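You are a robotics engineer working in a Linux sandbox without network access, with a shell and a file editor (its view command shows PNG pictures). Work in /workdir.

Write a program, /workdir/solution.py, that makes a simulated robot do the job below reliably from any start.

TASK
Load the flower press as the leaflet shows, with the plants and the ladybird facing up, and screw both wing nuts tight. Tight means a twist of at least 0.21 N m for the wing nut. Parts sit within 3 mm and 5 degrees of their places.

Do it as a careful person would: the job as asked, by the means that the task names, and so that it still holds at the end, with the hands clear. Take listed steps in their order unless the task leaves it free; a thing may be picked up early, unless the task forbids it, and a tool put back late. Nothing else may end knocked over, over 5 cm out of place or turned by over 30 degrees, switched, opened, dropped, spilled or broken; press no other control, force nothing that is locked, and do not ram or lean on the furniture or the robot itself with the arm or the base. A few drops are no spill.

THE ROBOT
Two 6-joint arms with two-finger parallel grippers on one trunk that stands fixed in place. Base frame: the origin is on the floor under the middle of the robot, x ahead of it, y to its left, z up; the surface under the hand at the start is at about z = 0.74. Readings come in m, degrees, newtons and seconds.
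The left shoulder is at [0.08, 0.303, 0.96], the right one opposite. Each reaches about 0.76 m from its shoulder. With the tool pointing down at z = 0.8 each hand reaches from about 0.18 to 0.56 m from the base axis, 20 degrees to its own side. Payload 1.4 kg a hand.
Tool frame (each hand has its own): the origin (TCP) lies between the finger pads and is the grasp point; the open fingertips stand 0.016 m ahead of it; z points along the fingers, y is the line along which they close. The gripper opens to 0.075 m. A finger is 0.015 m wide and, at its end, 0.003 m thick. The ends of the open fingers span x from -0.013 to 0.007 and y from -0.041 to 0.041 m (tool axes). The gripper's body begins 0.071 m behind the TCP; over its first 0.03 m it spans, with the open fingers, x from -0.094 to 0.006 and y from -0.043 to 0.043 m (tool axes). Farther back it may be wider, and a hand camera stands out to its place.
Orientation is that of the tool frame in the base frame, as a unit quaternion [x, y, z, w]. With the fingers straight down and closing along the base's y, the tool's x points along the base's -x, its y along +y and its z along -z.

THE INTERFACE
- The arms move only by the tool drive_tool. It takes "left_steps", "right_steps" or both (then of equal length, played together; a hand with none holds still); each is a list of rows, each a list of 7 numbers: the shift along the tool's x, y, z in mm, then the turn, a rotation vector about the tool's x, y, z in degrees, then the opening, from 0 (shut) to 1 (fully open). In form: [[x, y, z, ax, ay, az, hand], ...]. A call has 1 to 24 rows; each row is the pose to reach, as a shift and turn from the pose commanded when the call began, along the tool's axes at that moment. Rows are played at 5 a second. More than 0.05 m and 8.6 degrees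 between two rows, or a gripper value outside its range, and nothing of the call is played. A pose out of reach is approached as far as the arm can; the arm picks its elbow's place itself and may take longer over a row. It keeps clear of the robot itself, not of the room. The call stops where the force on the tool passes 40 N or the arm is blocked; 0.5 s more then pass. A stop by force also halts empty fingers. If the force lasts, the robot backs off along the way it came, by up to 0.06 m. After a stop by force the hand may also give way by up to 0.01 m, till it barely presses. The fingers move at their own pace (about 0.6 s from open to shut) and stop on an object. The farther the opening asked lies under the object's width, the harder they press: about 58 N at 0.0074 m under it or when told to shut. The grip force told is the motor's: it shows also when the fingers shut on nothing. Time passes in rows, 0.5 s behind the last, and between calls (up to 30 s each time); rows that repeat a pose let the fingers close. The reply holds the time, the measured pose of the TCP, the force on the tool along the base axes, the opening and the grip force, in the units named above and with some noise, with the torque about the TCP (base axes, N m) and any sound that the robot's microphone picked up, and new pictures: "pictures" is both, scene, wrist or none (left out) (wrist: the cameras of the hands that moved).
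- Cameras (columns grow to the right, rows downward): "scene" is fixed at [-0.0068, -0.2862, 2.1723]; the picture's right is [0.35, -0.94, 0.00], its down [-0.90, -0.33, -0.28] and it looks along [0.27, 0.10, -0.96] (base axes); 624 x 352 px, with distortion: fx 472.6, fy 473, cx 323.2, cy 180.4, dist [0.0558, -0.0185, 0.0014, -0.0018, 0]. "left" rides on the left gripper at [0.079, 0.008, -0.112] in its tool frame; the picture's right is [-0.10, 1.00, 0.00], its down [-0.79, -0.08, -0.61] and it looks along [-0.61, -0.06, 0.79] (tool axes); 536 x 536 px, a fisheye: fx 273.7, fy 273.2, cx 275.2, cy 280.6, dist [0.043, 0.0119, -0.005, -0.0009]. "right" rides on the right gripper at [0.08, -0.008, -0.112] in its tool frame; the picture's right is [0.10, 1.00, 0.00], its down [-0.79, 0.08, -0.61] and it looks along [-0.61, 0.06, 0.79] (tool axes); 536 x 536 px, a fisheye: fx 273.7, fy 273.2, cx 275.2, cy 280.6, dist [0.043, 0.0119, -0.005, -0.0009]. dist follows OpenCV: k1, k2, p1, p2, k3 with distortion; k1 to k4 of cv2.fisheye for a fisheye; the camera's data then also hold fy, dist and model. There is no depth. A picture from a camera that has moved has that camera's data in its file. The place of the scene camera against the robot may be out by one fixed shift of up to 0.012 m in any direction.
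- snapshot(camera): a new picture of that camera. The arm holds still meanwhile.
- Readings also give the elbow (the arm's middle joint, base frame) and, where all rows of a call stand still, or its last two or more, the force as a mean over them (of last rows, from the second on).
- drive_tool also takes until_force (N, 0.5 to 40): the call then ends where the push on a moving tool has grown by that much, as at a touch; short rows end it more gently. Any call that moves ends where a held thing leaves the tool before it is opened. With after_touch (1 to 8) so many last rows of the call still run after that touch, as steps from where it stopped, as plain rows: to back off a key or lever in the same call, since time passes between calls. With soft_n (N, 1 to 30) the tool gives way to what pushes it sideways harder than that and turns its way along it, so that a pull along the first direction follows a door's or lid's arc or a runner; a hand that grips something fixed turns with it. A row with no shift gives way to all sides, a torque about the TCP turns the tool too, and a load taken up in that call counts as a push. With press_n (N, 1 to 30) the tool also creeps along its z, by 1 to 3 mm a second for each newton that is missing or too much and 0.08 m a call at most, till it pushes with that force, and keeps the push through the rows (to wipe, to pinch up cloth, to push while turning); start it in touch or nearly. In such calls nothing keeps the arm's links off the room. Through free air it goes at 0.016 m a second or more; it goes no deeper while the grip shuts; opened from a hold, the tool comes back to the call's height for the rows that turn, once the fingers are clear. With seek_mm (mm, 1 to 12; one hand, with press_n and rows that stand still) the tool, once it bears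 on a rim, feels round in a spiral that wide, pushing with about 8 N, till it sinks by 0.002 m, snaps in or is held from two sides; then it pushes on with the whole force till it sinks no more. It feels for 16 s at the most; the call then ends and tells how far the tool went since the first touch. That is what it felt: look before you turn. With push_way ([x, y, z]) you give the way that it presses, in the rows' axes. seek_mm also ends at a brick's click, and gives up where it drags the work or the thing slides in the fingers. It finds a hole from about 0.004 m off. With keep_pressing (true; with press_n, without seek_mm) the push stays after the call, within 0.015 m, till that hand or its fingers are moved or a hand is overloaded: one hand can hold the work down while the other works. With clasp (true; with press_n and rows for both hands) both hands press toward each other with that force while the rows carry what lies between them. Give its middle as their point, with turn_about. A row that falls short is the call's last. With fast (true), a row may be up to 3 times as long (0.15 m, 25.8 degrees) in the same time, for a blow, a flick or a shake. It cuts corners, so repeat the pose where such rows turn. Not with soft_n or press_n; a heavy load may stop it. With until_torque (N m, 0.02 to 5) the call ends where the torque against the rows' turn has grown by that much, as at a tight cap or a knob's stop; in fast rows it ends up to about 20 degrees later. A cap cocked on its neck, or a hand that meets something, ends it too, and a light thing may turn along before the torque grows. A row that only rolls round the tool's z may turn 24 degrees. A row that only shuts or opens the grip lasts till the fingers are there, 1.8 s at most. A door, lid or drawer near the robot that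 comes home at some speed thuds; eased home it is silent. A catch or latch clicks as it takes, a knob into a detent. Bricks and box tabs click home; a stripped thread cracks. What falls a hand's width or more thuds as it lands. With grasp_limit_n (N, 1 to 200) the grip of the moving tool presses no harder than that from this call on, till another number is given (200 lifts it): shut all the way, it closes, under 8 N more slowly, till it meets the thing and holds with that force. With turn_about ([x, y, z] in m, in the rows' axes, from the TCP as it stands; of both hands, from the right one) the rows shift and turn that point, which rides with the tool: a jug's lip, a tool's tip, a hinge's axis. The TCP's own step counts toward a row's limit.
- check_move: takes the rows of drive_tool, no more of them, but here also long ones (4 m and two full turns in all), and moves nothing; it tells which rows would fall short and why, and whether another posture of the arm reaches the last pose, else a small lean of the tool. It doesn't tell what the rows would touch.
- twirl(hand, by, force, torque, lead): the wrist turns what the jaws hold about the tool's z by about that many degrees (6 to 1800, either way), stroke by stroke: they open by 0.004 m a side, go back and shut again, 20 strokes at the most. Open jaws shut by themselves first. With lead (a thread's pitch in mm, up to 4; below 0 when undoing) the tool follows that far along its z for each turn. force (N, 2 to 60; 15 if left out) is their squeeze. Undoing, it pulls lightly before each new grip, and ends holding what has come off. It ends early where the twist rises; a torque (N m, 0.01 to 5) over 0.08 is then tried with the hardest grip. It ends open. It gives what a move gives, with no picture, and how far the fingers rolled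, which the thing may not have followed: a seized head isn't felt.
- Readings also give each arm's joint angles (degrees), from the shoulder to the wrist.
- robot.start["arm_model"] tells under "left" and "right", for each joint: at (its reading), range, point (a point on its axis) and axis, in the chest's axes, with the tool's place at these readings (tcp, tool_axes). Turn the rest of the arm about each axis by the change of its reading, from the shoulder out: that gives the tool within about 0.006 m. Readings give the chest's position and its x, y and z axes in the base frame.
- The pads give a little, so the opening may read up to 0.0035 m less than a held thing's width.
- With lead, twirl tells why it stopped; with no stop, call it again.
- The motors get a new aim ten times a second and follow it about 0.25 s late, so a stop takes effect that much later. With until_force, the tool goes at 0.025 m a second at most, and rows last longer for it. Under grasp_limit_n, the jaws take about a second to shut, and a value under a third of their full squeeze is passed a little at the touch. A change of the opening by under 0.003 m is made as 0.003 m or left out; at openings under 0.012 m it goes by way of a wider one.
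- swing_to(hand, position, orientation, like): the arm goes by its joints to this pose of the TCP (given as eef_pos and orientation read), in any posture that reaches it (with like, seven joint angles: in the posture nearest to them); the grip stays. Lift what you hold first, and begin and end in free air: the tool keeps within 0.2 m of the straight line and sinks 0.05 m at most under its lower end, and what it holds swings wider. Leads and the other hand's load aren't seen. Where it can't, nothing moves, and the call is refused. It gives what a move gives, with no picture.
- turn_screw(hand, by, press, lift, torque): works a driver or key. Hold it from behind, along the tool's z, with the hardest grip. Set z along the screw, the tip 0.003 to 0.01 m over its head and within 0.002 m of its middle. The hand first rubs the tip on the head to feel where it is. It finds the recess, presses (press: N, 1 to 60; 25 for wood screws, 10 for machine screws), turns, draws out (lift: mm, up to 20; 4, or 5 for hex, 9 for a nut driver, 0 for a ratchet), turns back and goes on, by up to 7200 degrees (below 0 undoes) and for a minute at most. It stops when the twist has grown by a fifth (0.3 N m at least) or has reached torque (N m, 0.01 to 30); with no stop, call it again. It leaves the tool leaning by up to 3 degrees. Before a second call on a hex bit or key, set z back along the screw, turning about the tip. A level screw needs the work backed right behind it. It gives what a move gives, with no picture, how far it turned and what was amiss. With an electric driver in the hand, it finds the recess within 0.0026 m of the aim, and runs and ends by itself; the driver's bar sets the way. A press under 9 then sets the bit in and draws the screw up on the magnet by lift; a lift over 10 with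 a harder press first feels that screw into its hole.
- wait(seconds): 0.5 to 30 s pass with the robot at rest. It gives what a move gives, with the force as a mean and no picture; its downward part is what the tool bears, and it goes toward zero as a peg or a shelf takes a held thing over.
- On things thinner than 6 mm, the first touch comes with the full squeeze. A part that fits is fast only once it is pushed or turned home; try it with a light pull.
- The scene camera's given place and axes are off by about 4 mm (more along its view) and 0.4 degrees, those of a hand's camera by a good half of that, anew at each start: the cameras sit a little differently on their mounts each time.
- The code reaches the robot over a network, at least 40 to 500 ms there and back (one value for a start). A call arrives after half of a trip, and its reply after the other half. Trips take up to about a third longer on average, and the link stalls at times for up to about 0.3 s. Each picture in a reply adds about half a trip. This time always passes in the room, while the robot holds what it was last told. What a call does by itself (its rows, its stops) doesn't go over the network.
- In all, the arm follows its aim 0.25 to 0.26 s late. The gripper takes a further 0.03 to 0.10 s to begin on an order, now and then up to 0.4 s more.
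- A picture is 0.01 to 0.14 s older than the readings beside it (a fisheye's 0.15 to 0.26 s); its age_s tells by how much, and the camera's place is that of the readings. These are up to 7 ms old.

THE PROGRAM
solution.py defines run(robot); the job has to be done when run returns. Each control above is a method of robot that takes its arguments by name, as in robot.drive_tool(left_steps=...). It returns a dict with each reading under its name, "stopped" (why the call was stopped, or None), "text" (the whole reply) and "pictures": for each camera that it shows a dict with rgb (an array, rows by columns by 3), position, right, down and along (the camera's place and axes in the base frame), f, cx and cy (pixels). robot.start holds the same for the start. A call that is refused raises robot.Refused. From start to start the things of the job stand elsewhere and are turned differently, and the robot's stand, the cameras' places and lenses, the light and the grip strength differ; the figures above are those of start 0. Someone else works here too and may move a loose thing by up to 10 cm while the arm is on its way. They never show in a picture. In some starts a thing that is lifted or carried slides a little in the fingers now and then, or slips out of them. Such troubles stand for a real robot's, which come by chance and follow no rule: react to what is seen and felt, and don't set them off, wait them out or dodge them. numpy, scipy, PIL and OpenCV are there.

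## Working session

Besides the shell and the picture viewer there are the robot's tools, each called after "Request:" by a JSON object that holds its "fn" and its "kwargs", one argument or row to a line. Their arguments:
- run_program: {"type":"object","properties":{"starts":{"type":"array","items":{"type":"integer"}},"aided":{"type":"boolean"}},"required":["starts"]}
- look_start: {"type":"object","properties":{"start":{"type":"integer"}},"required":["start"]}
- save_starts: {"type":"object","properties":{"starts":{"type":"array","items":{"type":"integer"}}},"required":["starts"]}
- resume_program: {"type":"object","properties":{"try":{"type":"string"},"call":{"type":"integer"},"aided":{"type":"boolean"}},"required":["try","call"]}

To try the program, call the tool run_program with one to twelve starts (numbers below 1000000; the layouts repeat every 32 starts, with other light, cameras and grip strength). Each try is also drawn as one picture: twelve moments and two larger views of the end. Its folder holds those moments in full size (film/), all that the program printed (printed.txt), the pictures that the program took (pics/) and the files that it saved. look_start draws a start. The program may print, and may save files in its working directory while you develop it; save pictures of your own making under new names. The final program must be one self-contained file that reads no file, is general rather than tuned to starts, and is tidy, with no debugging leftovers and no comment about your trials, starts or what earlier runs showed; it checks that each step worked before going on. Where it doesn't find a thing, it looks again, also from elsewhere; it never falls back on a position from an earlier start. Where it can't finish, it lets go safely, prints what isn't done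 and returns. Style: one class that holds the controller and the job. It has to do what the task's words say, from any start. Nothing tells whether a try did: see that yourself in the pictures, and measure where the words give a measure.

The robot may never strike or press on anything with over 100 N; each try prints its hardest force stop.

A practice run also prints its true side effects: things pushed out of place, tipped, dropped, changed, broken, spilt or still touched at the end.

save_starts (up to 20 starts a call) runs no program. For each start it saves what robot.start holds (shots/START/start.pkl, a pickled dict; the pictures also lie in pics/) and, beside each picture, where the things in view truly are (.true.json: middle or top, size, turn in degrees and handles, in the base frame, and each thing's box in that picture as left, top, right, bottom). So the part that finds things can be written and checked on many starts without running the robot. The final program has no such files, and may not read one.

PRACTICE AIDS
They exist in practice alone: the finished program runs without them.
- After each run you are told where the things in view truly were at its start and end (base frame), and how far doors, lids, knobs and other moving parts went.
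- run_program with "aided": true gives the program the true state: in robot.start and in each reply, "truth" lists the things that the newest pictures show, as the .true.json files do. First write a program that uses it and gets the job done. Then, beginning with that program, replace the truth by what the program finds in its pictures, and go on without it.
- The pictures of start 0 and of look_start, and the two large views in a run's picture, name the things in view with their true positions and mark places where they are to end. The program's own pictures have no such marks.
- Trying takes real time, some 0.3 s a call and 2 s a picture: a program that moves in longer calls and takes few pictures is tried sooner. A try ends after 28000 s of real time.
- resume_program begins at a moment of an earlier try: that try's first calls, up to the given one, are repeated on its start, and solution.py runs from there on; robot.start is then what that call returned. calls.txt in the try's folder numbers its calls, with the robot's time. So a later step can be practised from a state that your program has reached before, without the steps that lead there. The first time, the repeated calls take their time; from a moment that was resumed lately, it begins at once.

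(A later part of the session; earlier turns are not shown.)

```bash
cd /workdir && wc -l src/*.py dev/*.py && cat src/a_geometry.py
```

```text
   198 src/a_geometry.py
   412 src/b_vision.py
   424 src/c_control.py
    36 src/d_survey.py
   257 src/e_sheets.py
   180 src/f_nuts.py
    24 src/g_screw.py
     4 dev/build.py
    32 dev/cal1.py
    38 dev/cal2.py
    30 dev/cal3.py
    23 dev/cam.py
    32 dev/col.py
   102 dev/dbg.py
    18 dev/f1.py
     8 dev/f2.py
    65 dev/fit0.py
    19 dev/h1.py
    37 dev/kin.py
    21 dev/kin0.py
    17 dev/lay.py
    17 dev/mont.py
    18 dev/n1.py
    51 dev/n2.py
    20 dev/n3.py
    24 dev/n4.py
    13 dev/n5.py
  1531 dev/press.py
     9 dev/ramp.py
    27 dev/reach.py
    41 dev/rob.py
    16 dev/sh.py
    12 dev/show.py
     5 dev/sides.py
     6 dev/sub.py
    12 dev/t1.py
     7 dev/t2.py
    11 dev/tab.py
     7 dev/truth.py
   127 dev/vis.py
     8 dev/z1.py
  3939 total
"""Loads the flower press with the right hand and screws its two wing nuts tight.

The hand's camera finds every part. Its pictures also calibrate the arm, whose readings are
several degrees off, and every step is checked in a new picture before the next one begins.
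Lengths are in metres, angles in degrees, poses are 4 x 4 matrices in the base frame.
"""
import itertools
from types import SimpleNamespace

import cv2
import numpy as np
from scipy.spatial.transform import Rotation

# The parts. A slab's frame lies in the middle of its underside, with x through both holes.
TABLE = 0.74
LENGTH, WIDTH = 0.165, 0.054
HOLE_X, HOLE_RADIUS = 0.068, 0.00375
BOLT_RADIUS, BOLT_TOP, STACK_FOOT = 0.003, 0.045, 0.014
REST_HEIGHT = 0.012
THICKNESS = {"base": 0.012, "daisy": 0.003, "fern": 0.003, "card": 0.004, "ladybird": 0.009}
LEAFLET = ("daisy", "card", "fern", "card", "ladybird")
NAMES = {"base": "press", "daisy": "daisy blotter", "fern": "fern blotter", "card": "corrugated card",
         "ladybird": "ladybird board"}
# Points of the table to look at: x, y, distance, turn of the hand, lean of the hand.
SURVEY = ((0.40, -0.30, 0.32, 0, 0), (0.44, -0.50, 0.30, -30, 10), (0.52, -0.30, 0.32, 0, 20),
          (0.46, -0.08, 0.30, 30, 10), (0.36, -0.28, 0.30, 70, 0), (0.36, -0.32, 0.30, -70, 0))
# Colours as (log R/G, log B/G) against the grey table.
COLOUR = {"base": (0.29, -0.354), "daisy": (-0.18, 0.14), "fern": (0.285, 0.04),
          "card": (0.215, -0.245), "ladybird": (0.158, -0.295)}
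COLOUR_SPREAD = 0.17
# The round leaves printed on the ladybird board, with the ladybird's head toward -x.
LEAVES, LEAF_RADIUS = [(-0.04827 + 0.01986 * k, -0.0141 * (-1) ** k) for k in range(6)], 0.0056
# A wing nut's frame lies under its hub, with x along the wings. WING is one wing's outline in x and z.
HUB_RADIUS, HUB_HEIGHT, WING_SPAN, WING_GRIP = 0.00668, 0.0082, 0.032, 0.013
WING = np.array([(6, 0.8), (9.4, 2.2), (15.9, 10.55), (15.6, 15.2), (14.1, 17.3), (11, 17.4), (8.7, 16.4), (5, 8.3)]) / 1000
NUT_PARTS = [np.array([(HUB_RADIUS * np.cos(a), HUB_RADIUS * np.sin(a), z)
                       for a in np.arange(16) * np.pi / 8 for z in (0, HUB_HEIGHT)]),
             *(np.array([(side * x, y, z) for x, z in WING for y in (-0.0011, 0.0011)]) for side in (-1, 1))]
NUT_POINTS, NUT_MIDDLE = np.concatenate(NUT_PARTS), np.array([0, 0, 0.009])

# The right arm.
ARM_FOOT = np.array([0.06, -0.3, 0.96])
WRIST_TO_TCP = np.array([0.044, 0.0, 0.1663])
JOINT_LOW = np.array([-148.0, -88.0, 20.0, -88.0, 2.0, -118.0])
JOINT_HIGH = np.array([173.0, 118.0, 175.0, 88.0, 178.0, 118.0])
FLANGE = np.array([[0.0, 0, 1], [0, 1, 0], [-1, 0, 0]])
DOWN = np.diag([-1.0, 1, -1])
FULL_OPENING = 0.075
FINGERTIP = 0.016
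SHEET_OPENING, SHEET_SQUEEZE = 0.067, 15
NUT_OPENING, NUT_SQUEEZE = 0.048, 40
# Leaning by this much puts the wrist right over a nut, so that the arm stays still while the hand turns.
SCREW_LEAN = -15
# The joints' stiffness in N m per degree.
STIFFNESS = np.array([1.4, 1.4, 1.4, 0.7, 0.175, 0.175])


# ---------------------------------------------------------------- poses and kinematics

def rot(axis, angle):
    c, s = np.cos(np.radians(angle)), np.sin(np.radians(angle))
    if axis == "x":
        return np.array([[1, 0, 0], [0, c, -s], [0, s, c]])
    if axis == "y":
        return np.array([[c, 0, s], [0, 1, 0], [-s, 0, c]])
    return np.array([[c, -s, 0], [s, c, 0], [0, 0, 1]])


def pose(rotation=None, position=(0, 0, 0)):
    T = np.eye(4)
    if rotation is not None:
        T[:3, :3] = rotation
    T[:3, 3] = position
    return T


def shift(x=0.0, y=0.0, z=0.0):
    return pose(None, (x, y, z))


def inverse(T):
    return pose(T[:3, :3].T, -T[:3, :3].T @ T[:3, 3])


def transform(T, points):
    return np.asarray(points) @ T[:3, :3].T + T[:3, 3]


def twist(x):
    """The pose for a rotation vector in radians followed by a shift."""
    return pose(cv2.Rodrigues(np.array(x[:3], float))[0], x[3:])


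def untwist(T):
    return np.r_[Rotation.from_matrix(T[:3, :3]).as_rotvec(), T[:3, 3]]


def heading(T):
    return np.degrees(np.arctan2(T[1, 0], T[0, 0]))


def bearing(point):
    return np.degrees(np.arctan2(point[1] - ARM_FOOT[1], point[0] - ARM_FOOT[0]))


def tilt(T):
    return np.degrees(np.arccos(np.clip(T[2, 2], -1, 1)))


def wrap(angle, period=360.0):
    return (angle + period / 2) % period - period / 2


def arm_points(q):
    """Shoulder, elbow, forearm end and wrist centre, and the tool's pose, at joint angles q."""
    plane = rot("z", q[0])
    forearm = q[1] + q[2] - 90
    shoulder = ARM_FOOT + plane @ [0.02, 0, 0]
    elbow = shoulder + plane @ rot("y", q[1]) @ [0, 0, 0.264]
    end = elbow + plane @ rot("y", forearm) @ [0.245, 0, 0.06]
    last = plane @ rot("y", forearm + q[3])
    wrist = end + 0.074 * last[:, 0]
    R = last @ rot("z", 90 - q[4]) @ rot("x", q[5]) @ FLANGE
    return (shoulder, elbow, end, wrist), pose(R, wrist + R @ WRIST_TO_TCP)


def forward(q):
    return arm_points(q)[1]


def backward(T):
    """The joint angles of a tool pose, or None where it is too far away."""
    w = T[:3, 3] - T[:3, :3] @ WRIST_TO_TCP - ARM_FOOT
    q1 = np.degrees(np.arctan2(w[1], w[0]))
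    M = rot("z", -q1) @ T[:3, :3] @ FLANGE.T
    pitch = np.degrees(np.arctan2(-M[2, 0], M[0, 0]))
    lean = np.degrees(np.arcsin(np.clip(M[1, 0], -1, 1)))
    N = rot("z", -lean) @ rot("y", -pitch) @ M
    r = np.hypot(w[0], w[1]) - 0.02 - 0.074 * np.cos(np.radians(pitch))
    z = w[2] + 0.074 * np.sin(np.radians(pitch))
    upper, lower = 0.264, np.hypot(0.245, 0.06)
    cosine = (r * r + z * z - upper ** 2 - lower ** 2) / (2 * upper * lower)
    if abs(cosine) > 1:
        return None
    bend = np.arccos(cosine)
    q2 = np.degrees(np.arctan2(r, z) - np.arctan2(lower * np.sin(bend), upper + lower * cosine))
    q3 = np.degrees(bend + np.arctan2(0.06, 0.245))
    q6 = np.degrees(np.arctan2(N[2, 1], N[1, 1]))
    return np.array([q1, q2, q3, pitch - (q2 + q3 - 90), 90 - lean, q6])


def joint_margin(q):
    return -99.0 if q is None else min((q - JOINT_LOW).min(), (JOINT_HIGH - q).min())


def gravity_torques(q):
    """Roughly what the arm's weight puts on each joint, in N m."""
    (shoulder, elbow, end, wrist), T = arm_points(q)
    side = rot("z", q[0])[:, 1]
    lean_axis = np.cross(side, wrist - end) / 0.074
    masses = ((1.0, (shoulder + elbow) / 2), (1.0, (elbow + end) / 2),
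              (0.45, 0.3 * end + 0.7 * wrist), (1.0, wrist + 0.048 * T[:3, 2]))
    torques = np.zeros(6)
    for j, (point, axis) in enumerate(((shoulder, side), (elbow, side), (end, side), (wrist, lean_axis))):
        lever = sum(mass * (centre - point) for mass, centre in masses[j:])
        torques[j + 1] = 9.81 * (lever[0] * axis[1] - lever[1] * axis[0])
    return torques


def jacobian(function, x, step, columns=None):
    """A function's value and its numerical derivative."""
    value = function(x)
    J = np.zeros((len(value), len(x)))
    for k in range(len(x)) if columns is None else columns:
        moved = x.copy()
        moved[k] += step
        J[:, k] = (function(moved) - value) / step
    return value, J


def read_tool(reply):
    return pose(Rotation.from_quat(reply["right_orientation"]).as_matrix(), reply["right_eef_pos"])


def read_joints(reply):
    """The joint angles that agree best with all the rounded readings of a reply."""
    told, tool = np.delete(reply["right_joint angles"], 2), read_tool(reply)

    def misfit(q):
        points, T = arm_points(q)
        error = untwist(inverse(tool) @ T)
        return np.r_[(q - told) / 0.04, error[:3] / 7e-4, error[3:] / 7e-5,
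                     (points[1] - reply["right_elbow"]) / 2e-4]

    error, J = jacobian(misfit, told, 1e-3)
    return told - np.linalg.lstsq(J, error, rcond=None)[0]
```

```bash
cd /workdir && cat src/b_vision.py
```

```text
# ---------------------------------------------------------------- pictures

def project(view, points):
    """The pixels of points given in the fisheye camera's frame."""
    radius = np.hypot(points[..., 0], points[..., 1])
    angle = np.arctan2(radius, points[..., 2])
    a2, k = angle * angle, view.dist
    scale = angle * (1 + a2 * (k[0] + a2 * (k[1] + a2 * (k[2] + a2 * k[3])))) / np.maximum(radius, 1e-12)
    return points[..., :2] * scale[..., None] * view.focal + view.centre


def sample(image, pixels, mode=cv2.INTER_LINEAR, border=0):
    pixels = np.asarray(pixels, np.float32)
    grid = pixels.reshape(-1, pixels.shape[-2], 2)
    values = cv2.remap(image, grid[..., 0], grid[..., 1], mode,
                       borderMode=cv2.BORDER_CONSTANT, borderValue=border)
    return values.reshape(pixels.shape[:-1] + image.shape[2:])


def is_hidden(view, pixels):
    return sample(view.hidden, pixels, cv2.INTER_NEAREST, 1) > 0


def hide(view, corners, margin):
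    """Marks the pixels of a convex body, given by its corners in the camera's frame, as hidden."""
    share = np.linspace(0, 1, 9)[:, None, None, None]
    points = corners[None, :, None] * share + corners[None, None, :] * (1 - share)
    outline = cv2.convexHull(np.round(project(view, points.reshape(-1, 3))).astype(np.int32))
    cv2.fillConvexPoly(view.hidden, outline, 1)
    cv2.polylines(view.hidden, [outline], True, 1, 2 * margin + 1)


def make_view(picture, mount, opening):
    """A picture with its colours and with the pixels that the hand itself covers."""
    rgb = np.asarray(picture["rgb"], np.float32)
    smooth = np.log(cv2.GaussianBlur(rgb, (0, 0), 1.0) + 6)
    view = SimpleNamespace(
        focal=np.array([picture["f"], picture["fy"]]), centre=np.array([picture["cx"], picture["cy"]]),
        dist=np.array(picture["dist"]), image=cv2.GaussianBlur(rgb, (0, 0), 0.6),
        colour=np.ascontiguousarray(smooth[..., ::2] - smooth[..., 1:2]))
    rows, columns = np.mgrid[:rgb.shape[0], :rgb.shape[1]]
    across, down = (columns - view.centre[0]) / view.focal[0], (rows - view.centre[1]) / view.focal[1]
    view.hidden = ((np.hypot(across, down) > 1.067) | ((down > 0.32) & (abs(across) < 0.62))).astype(np.uint8)
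    finger = np.array([(0.001, 0, 0.016), (-0.008, 0, 0.016), (0.001, 0.004, 0.016), (0.006, 0, -0.005),
                       (-0.085, 0, -0.066), (0.006, 0, -0.066), (0.006, 0.028, -0.066),
                       (0.006, 0.022, -0.045), (0.006, 0.008, -0.01)]) + [0, opening / 2, 0]
    for side in (-1, 1):
        hide(view, transform(inverse(mount), finger * [1, side, 1]), 5)
    return view


def plan_view(view, height, centre, size, pitch):
    """The picture laid out on a level plane: grid points, their pixels, and which are seen."""
    xs, ys = (c + np.arange(-s / 2, s / 2, pitch) for c, s in zip(centre, size))
    points = np.dstack([*np.meshgrid(xs, ys), np.full((len(ys), len(xs)), height)])
    pixels = project(view, transform(inverse(view.camera), points))
    rays = points - view.camera[:3, 3]
    steep = np.hypot(rays[..., 0], rays[..., 1]) < -2.2 * rays[..., 2]
    return points, pixels, steep & ~is_hidden(view, pixels)


def table_grey(view, fallback):
    """The table's colour in this picture: the commonest colour that is nearly grey."""
    _, pixels, seen = plan_view(view, TABLE, (0.5, -0.3), (0.5, 0.7), 0.005)
    colours = sample(view.colour, pixels)[seen]
    grey = np.array(fallback, float)
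    for reach in (0.16, 0.1, 0.06):
        near = np.linalg.norm(colours - grey, axis=1) < reach
        if near.sum() < 100:
            break
        grey = np.median(colours[near], axis=0)
    return grey


def slab_candidates(view, target):
    """Rough poses of slab-sized rectangles of a target colour, or of any colour, each with its colour."""
    pitch = 0.003
    points, pixels, seen = plan_view(view, TABLE + 0.014, (0.48, -0.29), (0.72, 0.96), pitch)
    colours = sample(view.colour, pixels) - view.grey
    coloured = np.linalg.norm(colours, axis=2) > 0.12
    if target is not None:
        coloured &= np.linalg.norm(colours - target, axis=2) < 0.11
    coloured = coloured.astype(np.float32)
    coloured = cv2.morphologyEx(coloured, cv2.MORPH_CLOSE, np.ones((3, 3), np.uint8))
    signed = ((2 * coloured - 1) * seen).astype(np.float32)
    xs, ys = np.meshgrid(*[np.arange(-35, 36) * pitch] * 2)
    angles = np.arange(-180, 0, 5)
    scores = []
    for angle in angles:
        c, s = np.cos(np.radians(angle)), np.sin(np.radians(angle))
        outside = np.maximum(abs(c * xs + s * ys) - LENGTH / 2, abs(c * ys - s * xs) - WIDTH / 2)
        inner, rim = outside < -0.003, (outside > 0.005) & (outside < 0.016)
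        kernel = (inner / inner.sum() - rim / rim.sum()) / 2
        scores.append(cv2.filter2D(signed, -1, kernel.astype(np.float32), borderType=cv2.BORDER_CONSTANT))
    best, which = np.max(scores, axis=0), np.argmax(scores, axis=0)
    found = []
    while best.max() > 0.4 and len(found) < 8:
        at = np.unravel_index(best.argmax(), best.shape)
        T = pose(rot("z", angles[which[at]]), (*points[at][:2], TABLE))
        local = abs(transform(inverse(T), points))
        inner = (local[..., 0] < LENGTH / 2 - 0.008) & (local[..., 1] < WIDTH / 2 - 0.005) & seen
        best[(local[..., 0] < 0.1) & (local[..., 1] < 0.03)] = 0
        if inner.sum() > 100:
            found.append((T, main_colour(colours[inner])))
    return found


def main_colour(colours):
    centre = np.median(colours, axis=0)
    for _ in range(2):
        distance = np.linalg.norm(colours - centre, axis=1)
        centre = np.median(colours[distance <= np.median(distance)], axis=0)
    return centre


def straight_edge(a, b, outward, count, sigma):
    a, b = np.array(a, float), np.array(b, float)
    share = (np.arange(count)[:, None] + 0.5) / count
    along = (b - a) / np.linalg.norm(b - a)
    return np.c_[a + share * (b - a), np.tile([*along, *outward, sigma], (count, 1))]


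def round_edge(centre, radius, angles, sigma):
    c, s, zero = np.cos(angles), np.sin(angles), 0 * angles
    return np.c_[centre + radius * np.c_[c, s, zero], -s, c, zero, c, s, zero, zero + sigma]


def slab_outline(eye, bottom, top, fine, focal):
    """Edge points of a slab as seen from eye: rows of point, tangent, outward normal, pixel sigma."""
    corners = np.array([[1, -1], [1, 1], [-1, 1], [-1, -1]]) * [LENGTH / 2, WIDTH / 2]
    edges = []
    for a, b in zip(corners, np.roll(corners, -1, axis=0)):
        length = np.linalg.norm(b - a)
        along = (b - a) / length
        outward = np.array([along[1], -along[0], 0])
        facing = (eye[:2] - a) @ outward[:2]
        side_pixels = (focal * facing * (top - bottom) / np.hypot(facing, eye[2] - top)
                       / np.linalg.norm(eye - [*(a + b) / 2, top]))
        if facing <= 0:
            levels = [(top, 0.3)]
        elif not fine:
            levels = [(max(bottom, 0), 0.5)]
        elif bottom < 0 and side_pixels < 3.5:
            levels = [(top, 0.3 + side_pixels)]
        elif bottom < 0:
            levels = [(top, 1.5), (bottom, 1.5)]
        elif side_pixels < 3.5:
            levels = [((bottom + top) / 2, 0.3 + side_pixels)]
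        else:
            levels = [(bottom, 0.6), (top, 0.45)]
        for z, sigma in levels:
            edges.append(straight_edge([*(a + 0.002 * along), z], [*(b - 0.002 * along), z],
                                       outward, int(length / 0.004), sigma))
    return edges


def hole_outlines(top):
    return [round_edge((x, 0, top), HOLE_RADIUS, np.arange(14) * np.pi / 7, 0.25) for x in (-HOLE_X, HOLE_X)]


def leaf_outlines(top, facing):
    inward = np.array([1, 1, 1, 1, 1, 1, -1, -1, -1, 1])
    return [round_edge((facing * x, facing * y, top), LEAF_RADIUS, np.arange(18) * np.pi / 9, 0.25) * inward
            for x, y in LEAVES]


def bolt_outline(eye, x, bottom):
    toward = eye[:2] - [x, 0]
    bearing, distance = np.arctan2(toward[1], toward[0]), np.linalg.norm(toward)
    top = BOLT_TOP - 0.0008
    count = int(min(8, distance * (top - bottom) / (eye[2] - bottom) / 0.0015))
    if count < 1 or distance < 2 * BOLT_RADIUS:
        return [round_edge((x, 0, top), BOLT_RADIUS, np.arange(12) * np.pi / 6, 0.3)]
    edges = [round_edge((x, 0, top), BOLT_RADIUS, bearing + np.pi + np.linspace(-1.3, 1.3, 7), 0.3)]
    for side in (-1, 1):
        angle = bearing + side * np.arccos(BOLT_RADIUS / distance)
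        outward = np.array([np.cos(angle), np.sin(angle), 0])
        foot = [x, 0, 0] + BOLT_RADIUS * outward
        edges.append(straight_edge(foot + [0, 0, bottom + 0.002], foot + [0, 0, top], outward, count, 0.3))
    return edges


def find_edges(view, T, edges, reach, likeness):
    """Looks across each model edge for the nearest strong edge: its pixel, normal and weight."""
    points = transform(T, edges[:, :3])
    pixels = project(view, points)
    along = project(view, transform(T, edges[:, :3] + 1e-4 * edges[:, 3:6])) - pixels
    along /= np.linalg.norm(along, axis=1, keepdims=True) + 1e-12
    normal = along[:, ::-1] * [-1, 1]
    outward = project(view, transform(T, edges[:, :3] + 1e-4 * edges[:, 6:9])) - pixels
    normal *= np.where((outward * normal).sum(1) < 0, -1, 1)[:, None]
    step = 0.25 if likeness is None else 0.5
    offsets = np.arange(-reach, reach + 0.01, step)
    probes = pixels[:, None] + offsets[None, :, None] * normal[:, None]
    if likeness is None:
        change = sum(side * sample(view.image, probes + (0.6 * side * normal + k * along)[:, None], cv2.INTER_CUBIC)
                     for side in (-1, 1) for k in (-0.5, 0.5)) / 2
        light = change.mean(2, keepdims=True)
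        strength = np.linalg.norm(0.5 * light + 2 * (change - light), axis=2)
    else:
        strength = 20 * sum(-np.sign(k) * sample(likeness, probes + (k * normal)[:, None])
                            for k in (-2.5, -1, 1, 2.5))
    hidden = is_hidden(view, probes)
    peak = np.zeros(strength.shape, bool)
    peak[:, 1:-1] = (strength[:, 1:-1] >= strength[:, :-2]) & (strength[:, 1:-1] > strength[:, 2:])
    merit = np.where(peak & ~hidden, strength, 0) * np.exp(-0.5 * (offsets / (0.8 * reach)) ** 2)
    rows, k = np.arange(len(edges)), np.clip(merit.argmax(1), 1, len(offsets) - 2)
    before, at, after = strength[rows, k - 1], strength[rows, k], strength[rows, k + 1]
    offset = offsets[k] + step * np.clip((before - after) / np.minimum(2 * (before - 2 * at + after), -1e-6), -0.5, 0.5)
    seen = ~hidden[:, len(offsets) // 2] & (points[:, 2] > 0)
    weight = np.where(seen & (merit[rows, k] > 0), at * at / (at * at + 36), 0)
    return pixels + offset[:, None] * normal, normal, weight, seen


def fit_edges(view, prior, doubt, model, likeness, reaches):
    """Fits a body's pose in the camera's frame to its edges, first by colour, then finely.

    doubt is the covariance of the prior pose, model gives the edges as seen from an eye.
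    """
    T, trust = prior.copy(), np.linalg.inv(doubt)
    for reach, fine in [(reach, False) for reach in reaches] + [(2.5, True), (2, True), (1.5, True)]:
        edges = np.concatenate(model(inverse(T)[:3, 3], fine))
        found, normal, weight, seen = find_edges(view, T, edges, reach, None if fine else likeness)
        sigma = edges[:, 9] if fine else np.ones(len(edges))
        for scale in (3, 3, 1.5, 1.5, 1.5):
            points = transform(T, edges[:, :3])
            pixels = project(view, points)
            slope = np.stack([((project(view, points + 1e-5 * axis) - pixels) * normal).sum(1) / 1e-5
                              for axis in T[:3, :3].T], axis=1)
            J = np.c_[np.cross(edges[:, :3], slope), slope]
            error = ((found - pixels) * normal).sum(1)
            width = scale * (sigma if fine else max(0.7, reach / 5))
            weighted = J.T * (weight / (1 + (error / width) ** 2) / (2 * sigma) ** 2)
            information = weighted @ J
            T = T @ twist(np.linalg.solve(information + trust, weighted @ error - trust @ untwist(inverse(prior) @ T)))
    good = (weight > 0.3) & (abs(error) < np.maximum(0.7, sigma))
    expected = seen & ((weight > 0.3) | (sigma < 1.5))
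    return SimpleNamespace(pose=T, information=information, edges=edges, good=good, seen=seen,
                           score=good.sum() / max(expected.sum(), 0.7 * seen.sum(), 1))


def face_colour(view, T, height):
    """The main colour of a slab's top and the share that a pattern covers, or None where too little shows."""
    xs, ys = np.meshgrid(np.linspace(-0.075, 0.075, 31), np.linspace(-0.022, 0.022, 9))
    points = transform(T, np.dstack([xs, ys, np.full(xs.shape, height)]))
    pixels = project(view, points)
    seen = ~is_hidden(view, pixels) & (points[..., 2] > 0)
    if seen.sum() < 40:
        return None
    colours = sample(view.colour, pixels)[seen] - view.grey
    colour = main_colour(colours)
    return colour, (abs(colours[:, 0] - colour[0]) > 0.25).mean()


def colour_likeness(view, colour):
    distance = ((view.colour - view.grey - colour) ** 2).sum(2) / (0.45 ** 2 * (colour @ colour))
    return np.exp(-0.5 * distance).astype(np.float32)


def mark_brass(view):
    """Adds to a view how much each pixel looks like brass, whether dull or washed out by glare."""
    red, blue = np.moveaxis(view.colour - view.grey, 2, 0)
    hue = red / np.maximum(-blue, 0.1)
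    dull = np.clip((-blue - 0.28) / 0.27, 0, 1) * np.clip((0.27 - abs(hue - 0.32)) / 0.12, 0, 1)
    r, g, b = np.moveaxis(view.image, 2, 0)
    glare = np.clip((r - 225) / 15, 0, 1) * np.clip((g - b - 8) / 12, 0, 1) * np.clip((0.5 * (g - b) - (r - g)) / 6, 0, 1)
    view.brass = np.maximum(dull, glare).astype(np.float32)
    view.brass_border, view.shown_border = np.pad(view.brass, 200), np.pad(1 - view.hidden, 200)


def nut_outline(eye, fine=True):
    """Edge points of a wing nut's silhouette as seen from eye."""
    sight = (NUT_MIDDLE - eye) / np.linalg.norm(NUT_MIDDLE - eye)
    across = np.linalg.svd(sight[None])[2][1:]

    def flatten(points):
        return (1000 * (points - eye) @ across.T / ((points - eye) @ sight)[:, None]).astype(np.float32)

    hulls = [part[cv2.convexHull(flatten(part), returnPoints=False)[:, 0]] for part in NUT_PARTS]
    edges = []
    for hull in hulls:
        sides = np.roll(hull, -1, axis=0) - hull
        lengths = np.linalg.norm(np.cross(sides, sight), axis=1) + 1e-9
        marks = np.arange(0.0005, lengths.sum(), 0.001)
        k = np.searchsorted(np.cumsum(lengths), marks)
        points = hull[k] + sides[k] * (1 - (np.cumsum(lengths)[k] - marks) / lengths[k])[:, None]
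        along = sides[k] / np.linalg.norm(sides[k], axis=1, keepdims=True)
        outward = np.cross(along, sight)
        outward *= np.sign(((points - hull.mean(0)) * outward).sum(1))[:, None]
        others = [flatten(other) for other in hulls if other is not hull]
        free = [all(cv2.pointPolygonTest(other, tuple(map(float, u)), True) < -2 for other in others)
                for u in flatten(points)]
        edges.append(np.c_[points, along, outward, np.full(len(k), 0.45)][free])
    return edges


def nut_rests():
    """The ways in which a wing nut can lie on a table, as poses about its middle."""
    rests = []
    for tipped, roll, turns in ((0, 0, 180), (90, -18, 360), (90, 0, 360), (90, 18, 360), (121, 0, 360), (180, 0, 180)):
        for angle in range(0, turns, 12):
            R = rot("z", angle) @ rot("x", tipped) @ rot("z", roll)
            rests.append(pose(R, [*-(R @ NUT_MIDDLE)[:2], -(NUT_POINTS @ R[2]).min()]))
    return rests


NUT_RESTS = nut_rests()


def nut_match(view, T, slide=False):
    """How well a nut at T, in the camera's frame, covers the brass round it, and by how many pixels it is off."""
    parts = [project(view, transform(T, part)) for part in NUT_PARTS]
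    corner = np.round(parts[0].mean(0)).astype(int) - 64
    size = np.ptp(np.concatenate(parts), axis=0).max()

    def draw(offset):
        mask = np.zeros((128, 128), np.uint8)
        for part in parts:
            cv2.fillConvexPoly(mask, cv2.convexHull(np.round((part + offset - corner) * 16).astype(np.int32)), 1, shift=4)
        return mask

    window = np.s_[corner[1] + 200:corner[1] + 328, corner[0] + 200:corner[0] + 328]
    brass, shown = view.brass_border[window], view.shown_border[window]
    if brass.shape != (128, 128):
        return 0.0, np.zeros(2)
    mask, offset = draw(0) * shown, np.zeros(2)
    near = brass * cv2.dilate(mask, np.ones((int(size / 5) * 2 + 1,) * 2, np.uint8)) * shown
    if slide and mask.any() and near.any():
        centres = [np.array([m["m10"], m["m01"]]) / m["m00"] for m in map(cv2.moments, (near, mask))]
        offset = centres[0] - centres[1]
        mask = draw(offset) * shown
    both = (near * mask).sum()
    return both / max(near.sum() + mask.sum() - both, 1), offset


def ray(view, pixel):
    """The direction of a pixel in the camera's frame."""
    flat = (pixel - view.centre) / view.focal
    angles = np.linspace(0, 1.4, 50)
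    radii = angles * np.polyval([*view.dist[::-1], 1], angles ** 2)
    angle = np.interp(np.linalg.norm(flat), radii, angles)
    return np.array([*flat * np.sin(angle) / max(np.linalg.norm(flat), 1e-9), np.cos(angle)])


def fit_nut(view, T, doubt, reaches=(4, 3)):
    """Fits a nut near the pose T in the camera's frame; doubt is about the nut's middle."""
    lever = np.eye(6)
    lever[3, 1], lever[4, 0] = -NUT_MIDDLE[2], NUT_MIDDLE[2]
    fit = fit_edges(view, T, lever @ doubt @ lever.T, nut_outline, view.brass, reaches)
    fit.match = nut_match(view, fit.pose)[0]
    return fit


def brass_spots(view, level):
    """Where nut-sized patches of brass would lie if they lay on a level plane."""
    mask = cv2.morphologyEx((view.brass > 0.4).astype(np.uint8), cv2.MORPH_CLOSE, np.ones((5, 5), np.uint8))
    _, _, stats, centres = cv2.connectedComponentsWithStats(mask * (1 - view.hidden))
    eye, spots = view.camera[:3, 3], []
    for stat, centre in zip(stats[1:], centres[1:]):
        way = view.camera[:3, :3] @ ray(view, centre)
        distance = (level + 0.008 - eye[2]) / min(way[2], -0.01)
        scale = distance / view.focal[0]
        if (distance < (0.42 if way[2] < -0.45 else 0.18) and 6e-5 < stat[4] * scale ** 2 < 6e-4
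                and 0.013 < stat[2:4].max() * scale < 0.05):
            spots.append(eye + distance * way)
    return spots


def lying_nut(view, spot):
    """Fits a nut whose middle is near a spot, trying every way in which it can lie."""
    to_camera, guesses = inverse(view.camera), []
    scale = np.linalg.norm(spot - view.camera[:3, 3]) / view.focal[0]
    slope = jacobian(lambda xy: project(view, transform(to_camera, [*xy, spot[2]])), spot[:2].copy(), scale)[1]
    for rest in NUT_RESTS:
        T = shift(*spot - [0, 0, 0.008]) @ rest
        score, offset = nut_match(view, to_camera @ T, slide=True)
        guesses.append((score, shift(*np.linalg.solve(slope, offset)) @ T))
    fits = []
    for _, T in sorted(guesses, key=lambda guess: -guess[0])[:5]:
        axes = np.kron(np.eye(2), T[:3, :3].T)
        doubt = axes @ pose_doubt([2, 2, 12], [0.003, 0.003, 0.001]) @ axes.T
        doubt[2, 2] += np.radians(8) ** 2
        fits.append(fit_nut(view, to_camera @ T, doubt, (3,)))
    return max(fits, key=lambda fit: fit.match + 0.5 * fit.score)


def pose_doubt(turn, move):
    return np.diag(np.r_[np.radians(turn) * np.ones(3), move * np.ones(3)] ** 2)


def hand_points(opening):
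    """Points on the hand's surface in the tool's frame."""
    share = np.linspace(0, 1, 9)[:, None] ** 2
    lines = []
    for side in (-1, 1):
        for inner, outer in ((0, 0), (0.004, 0.026)):
            a, b = side * (opening / 2 + inner), side * (opening / 2 + outer)
            lines += [((0.001, a, FINGERTIP), (0.008, b, -0.066)), ((-0.008, a, FINGERTIP), (-0.088, b, -0.066))]
    for x, y, z in ((-0.094, 0.05, -0.071), (0.008, 0.05, -0.071), (-0.094, 0.05, -0.11), (0.05, 0.03, -0.085),
                    (0.075, 0.025, -0.09), (0.1, 0.025, -0.11), (0.105, 0.025, -0.135)):
        lines += [((x, 0, z), (x, -y, z)), ((x, 0, z), (x, y, z))]
    return np.concatenate([np.array(a) + share * np.subtract(b, a) for a, b in lines])


def box_distance(box, points):
    """The distance of points from a box that stands on the table, given as pose, half sizes and top."""
    T, half_length, half_width, top = box
    local = transform(inverse(T), points)
    gaps = np.c_[abs(local[:, 0]) - half_length, abs(local[:, 1]) - half_width, points[:, 2] - top]
    return np.linalg.norm(np.maximum(gaps, 0), axis=1) + np.minimum(gaps.max(1), 0)
```

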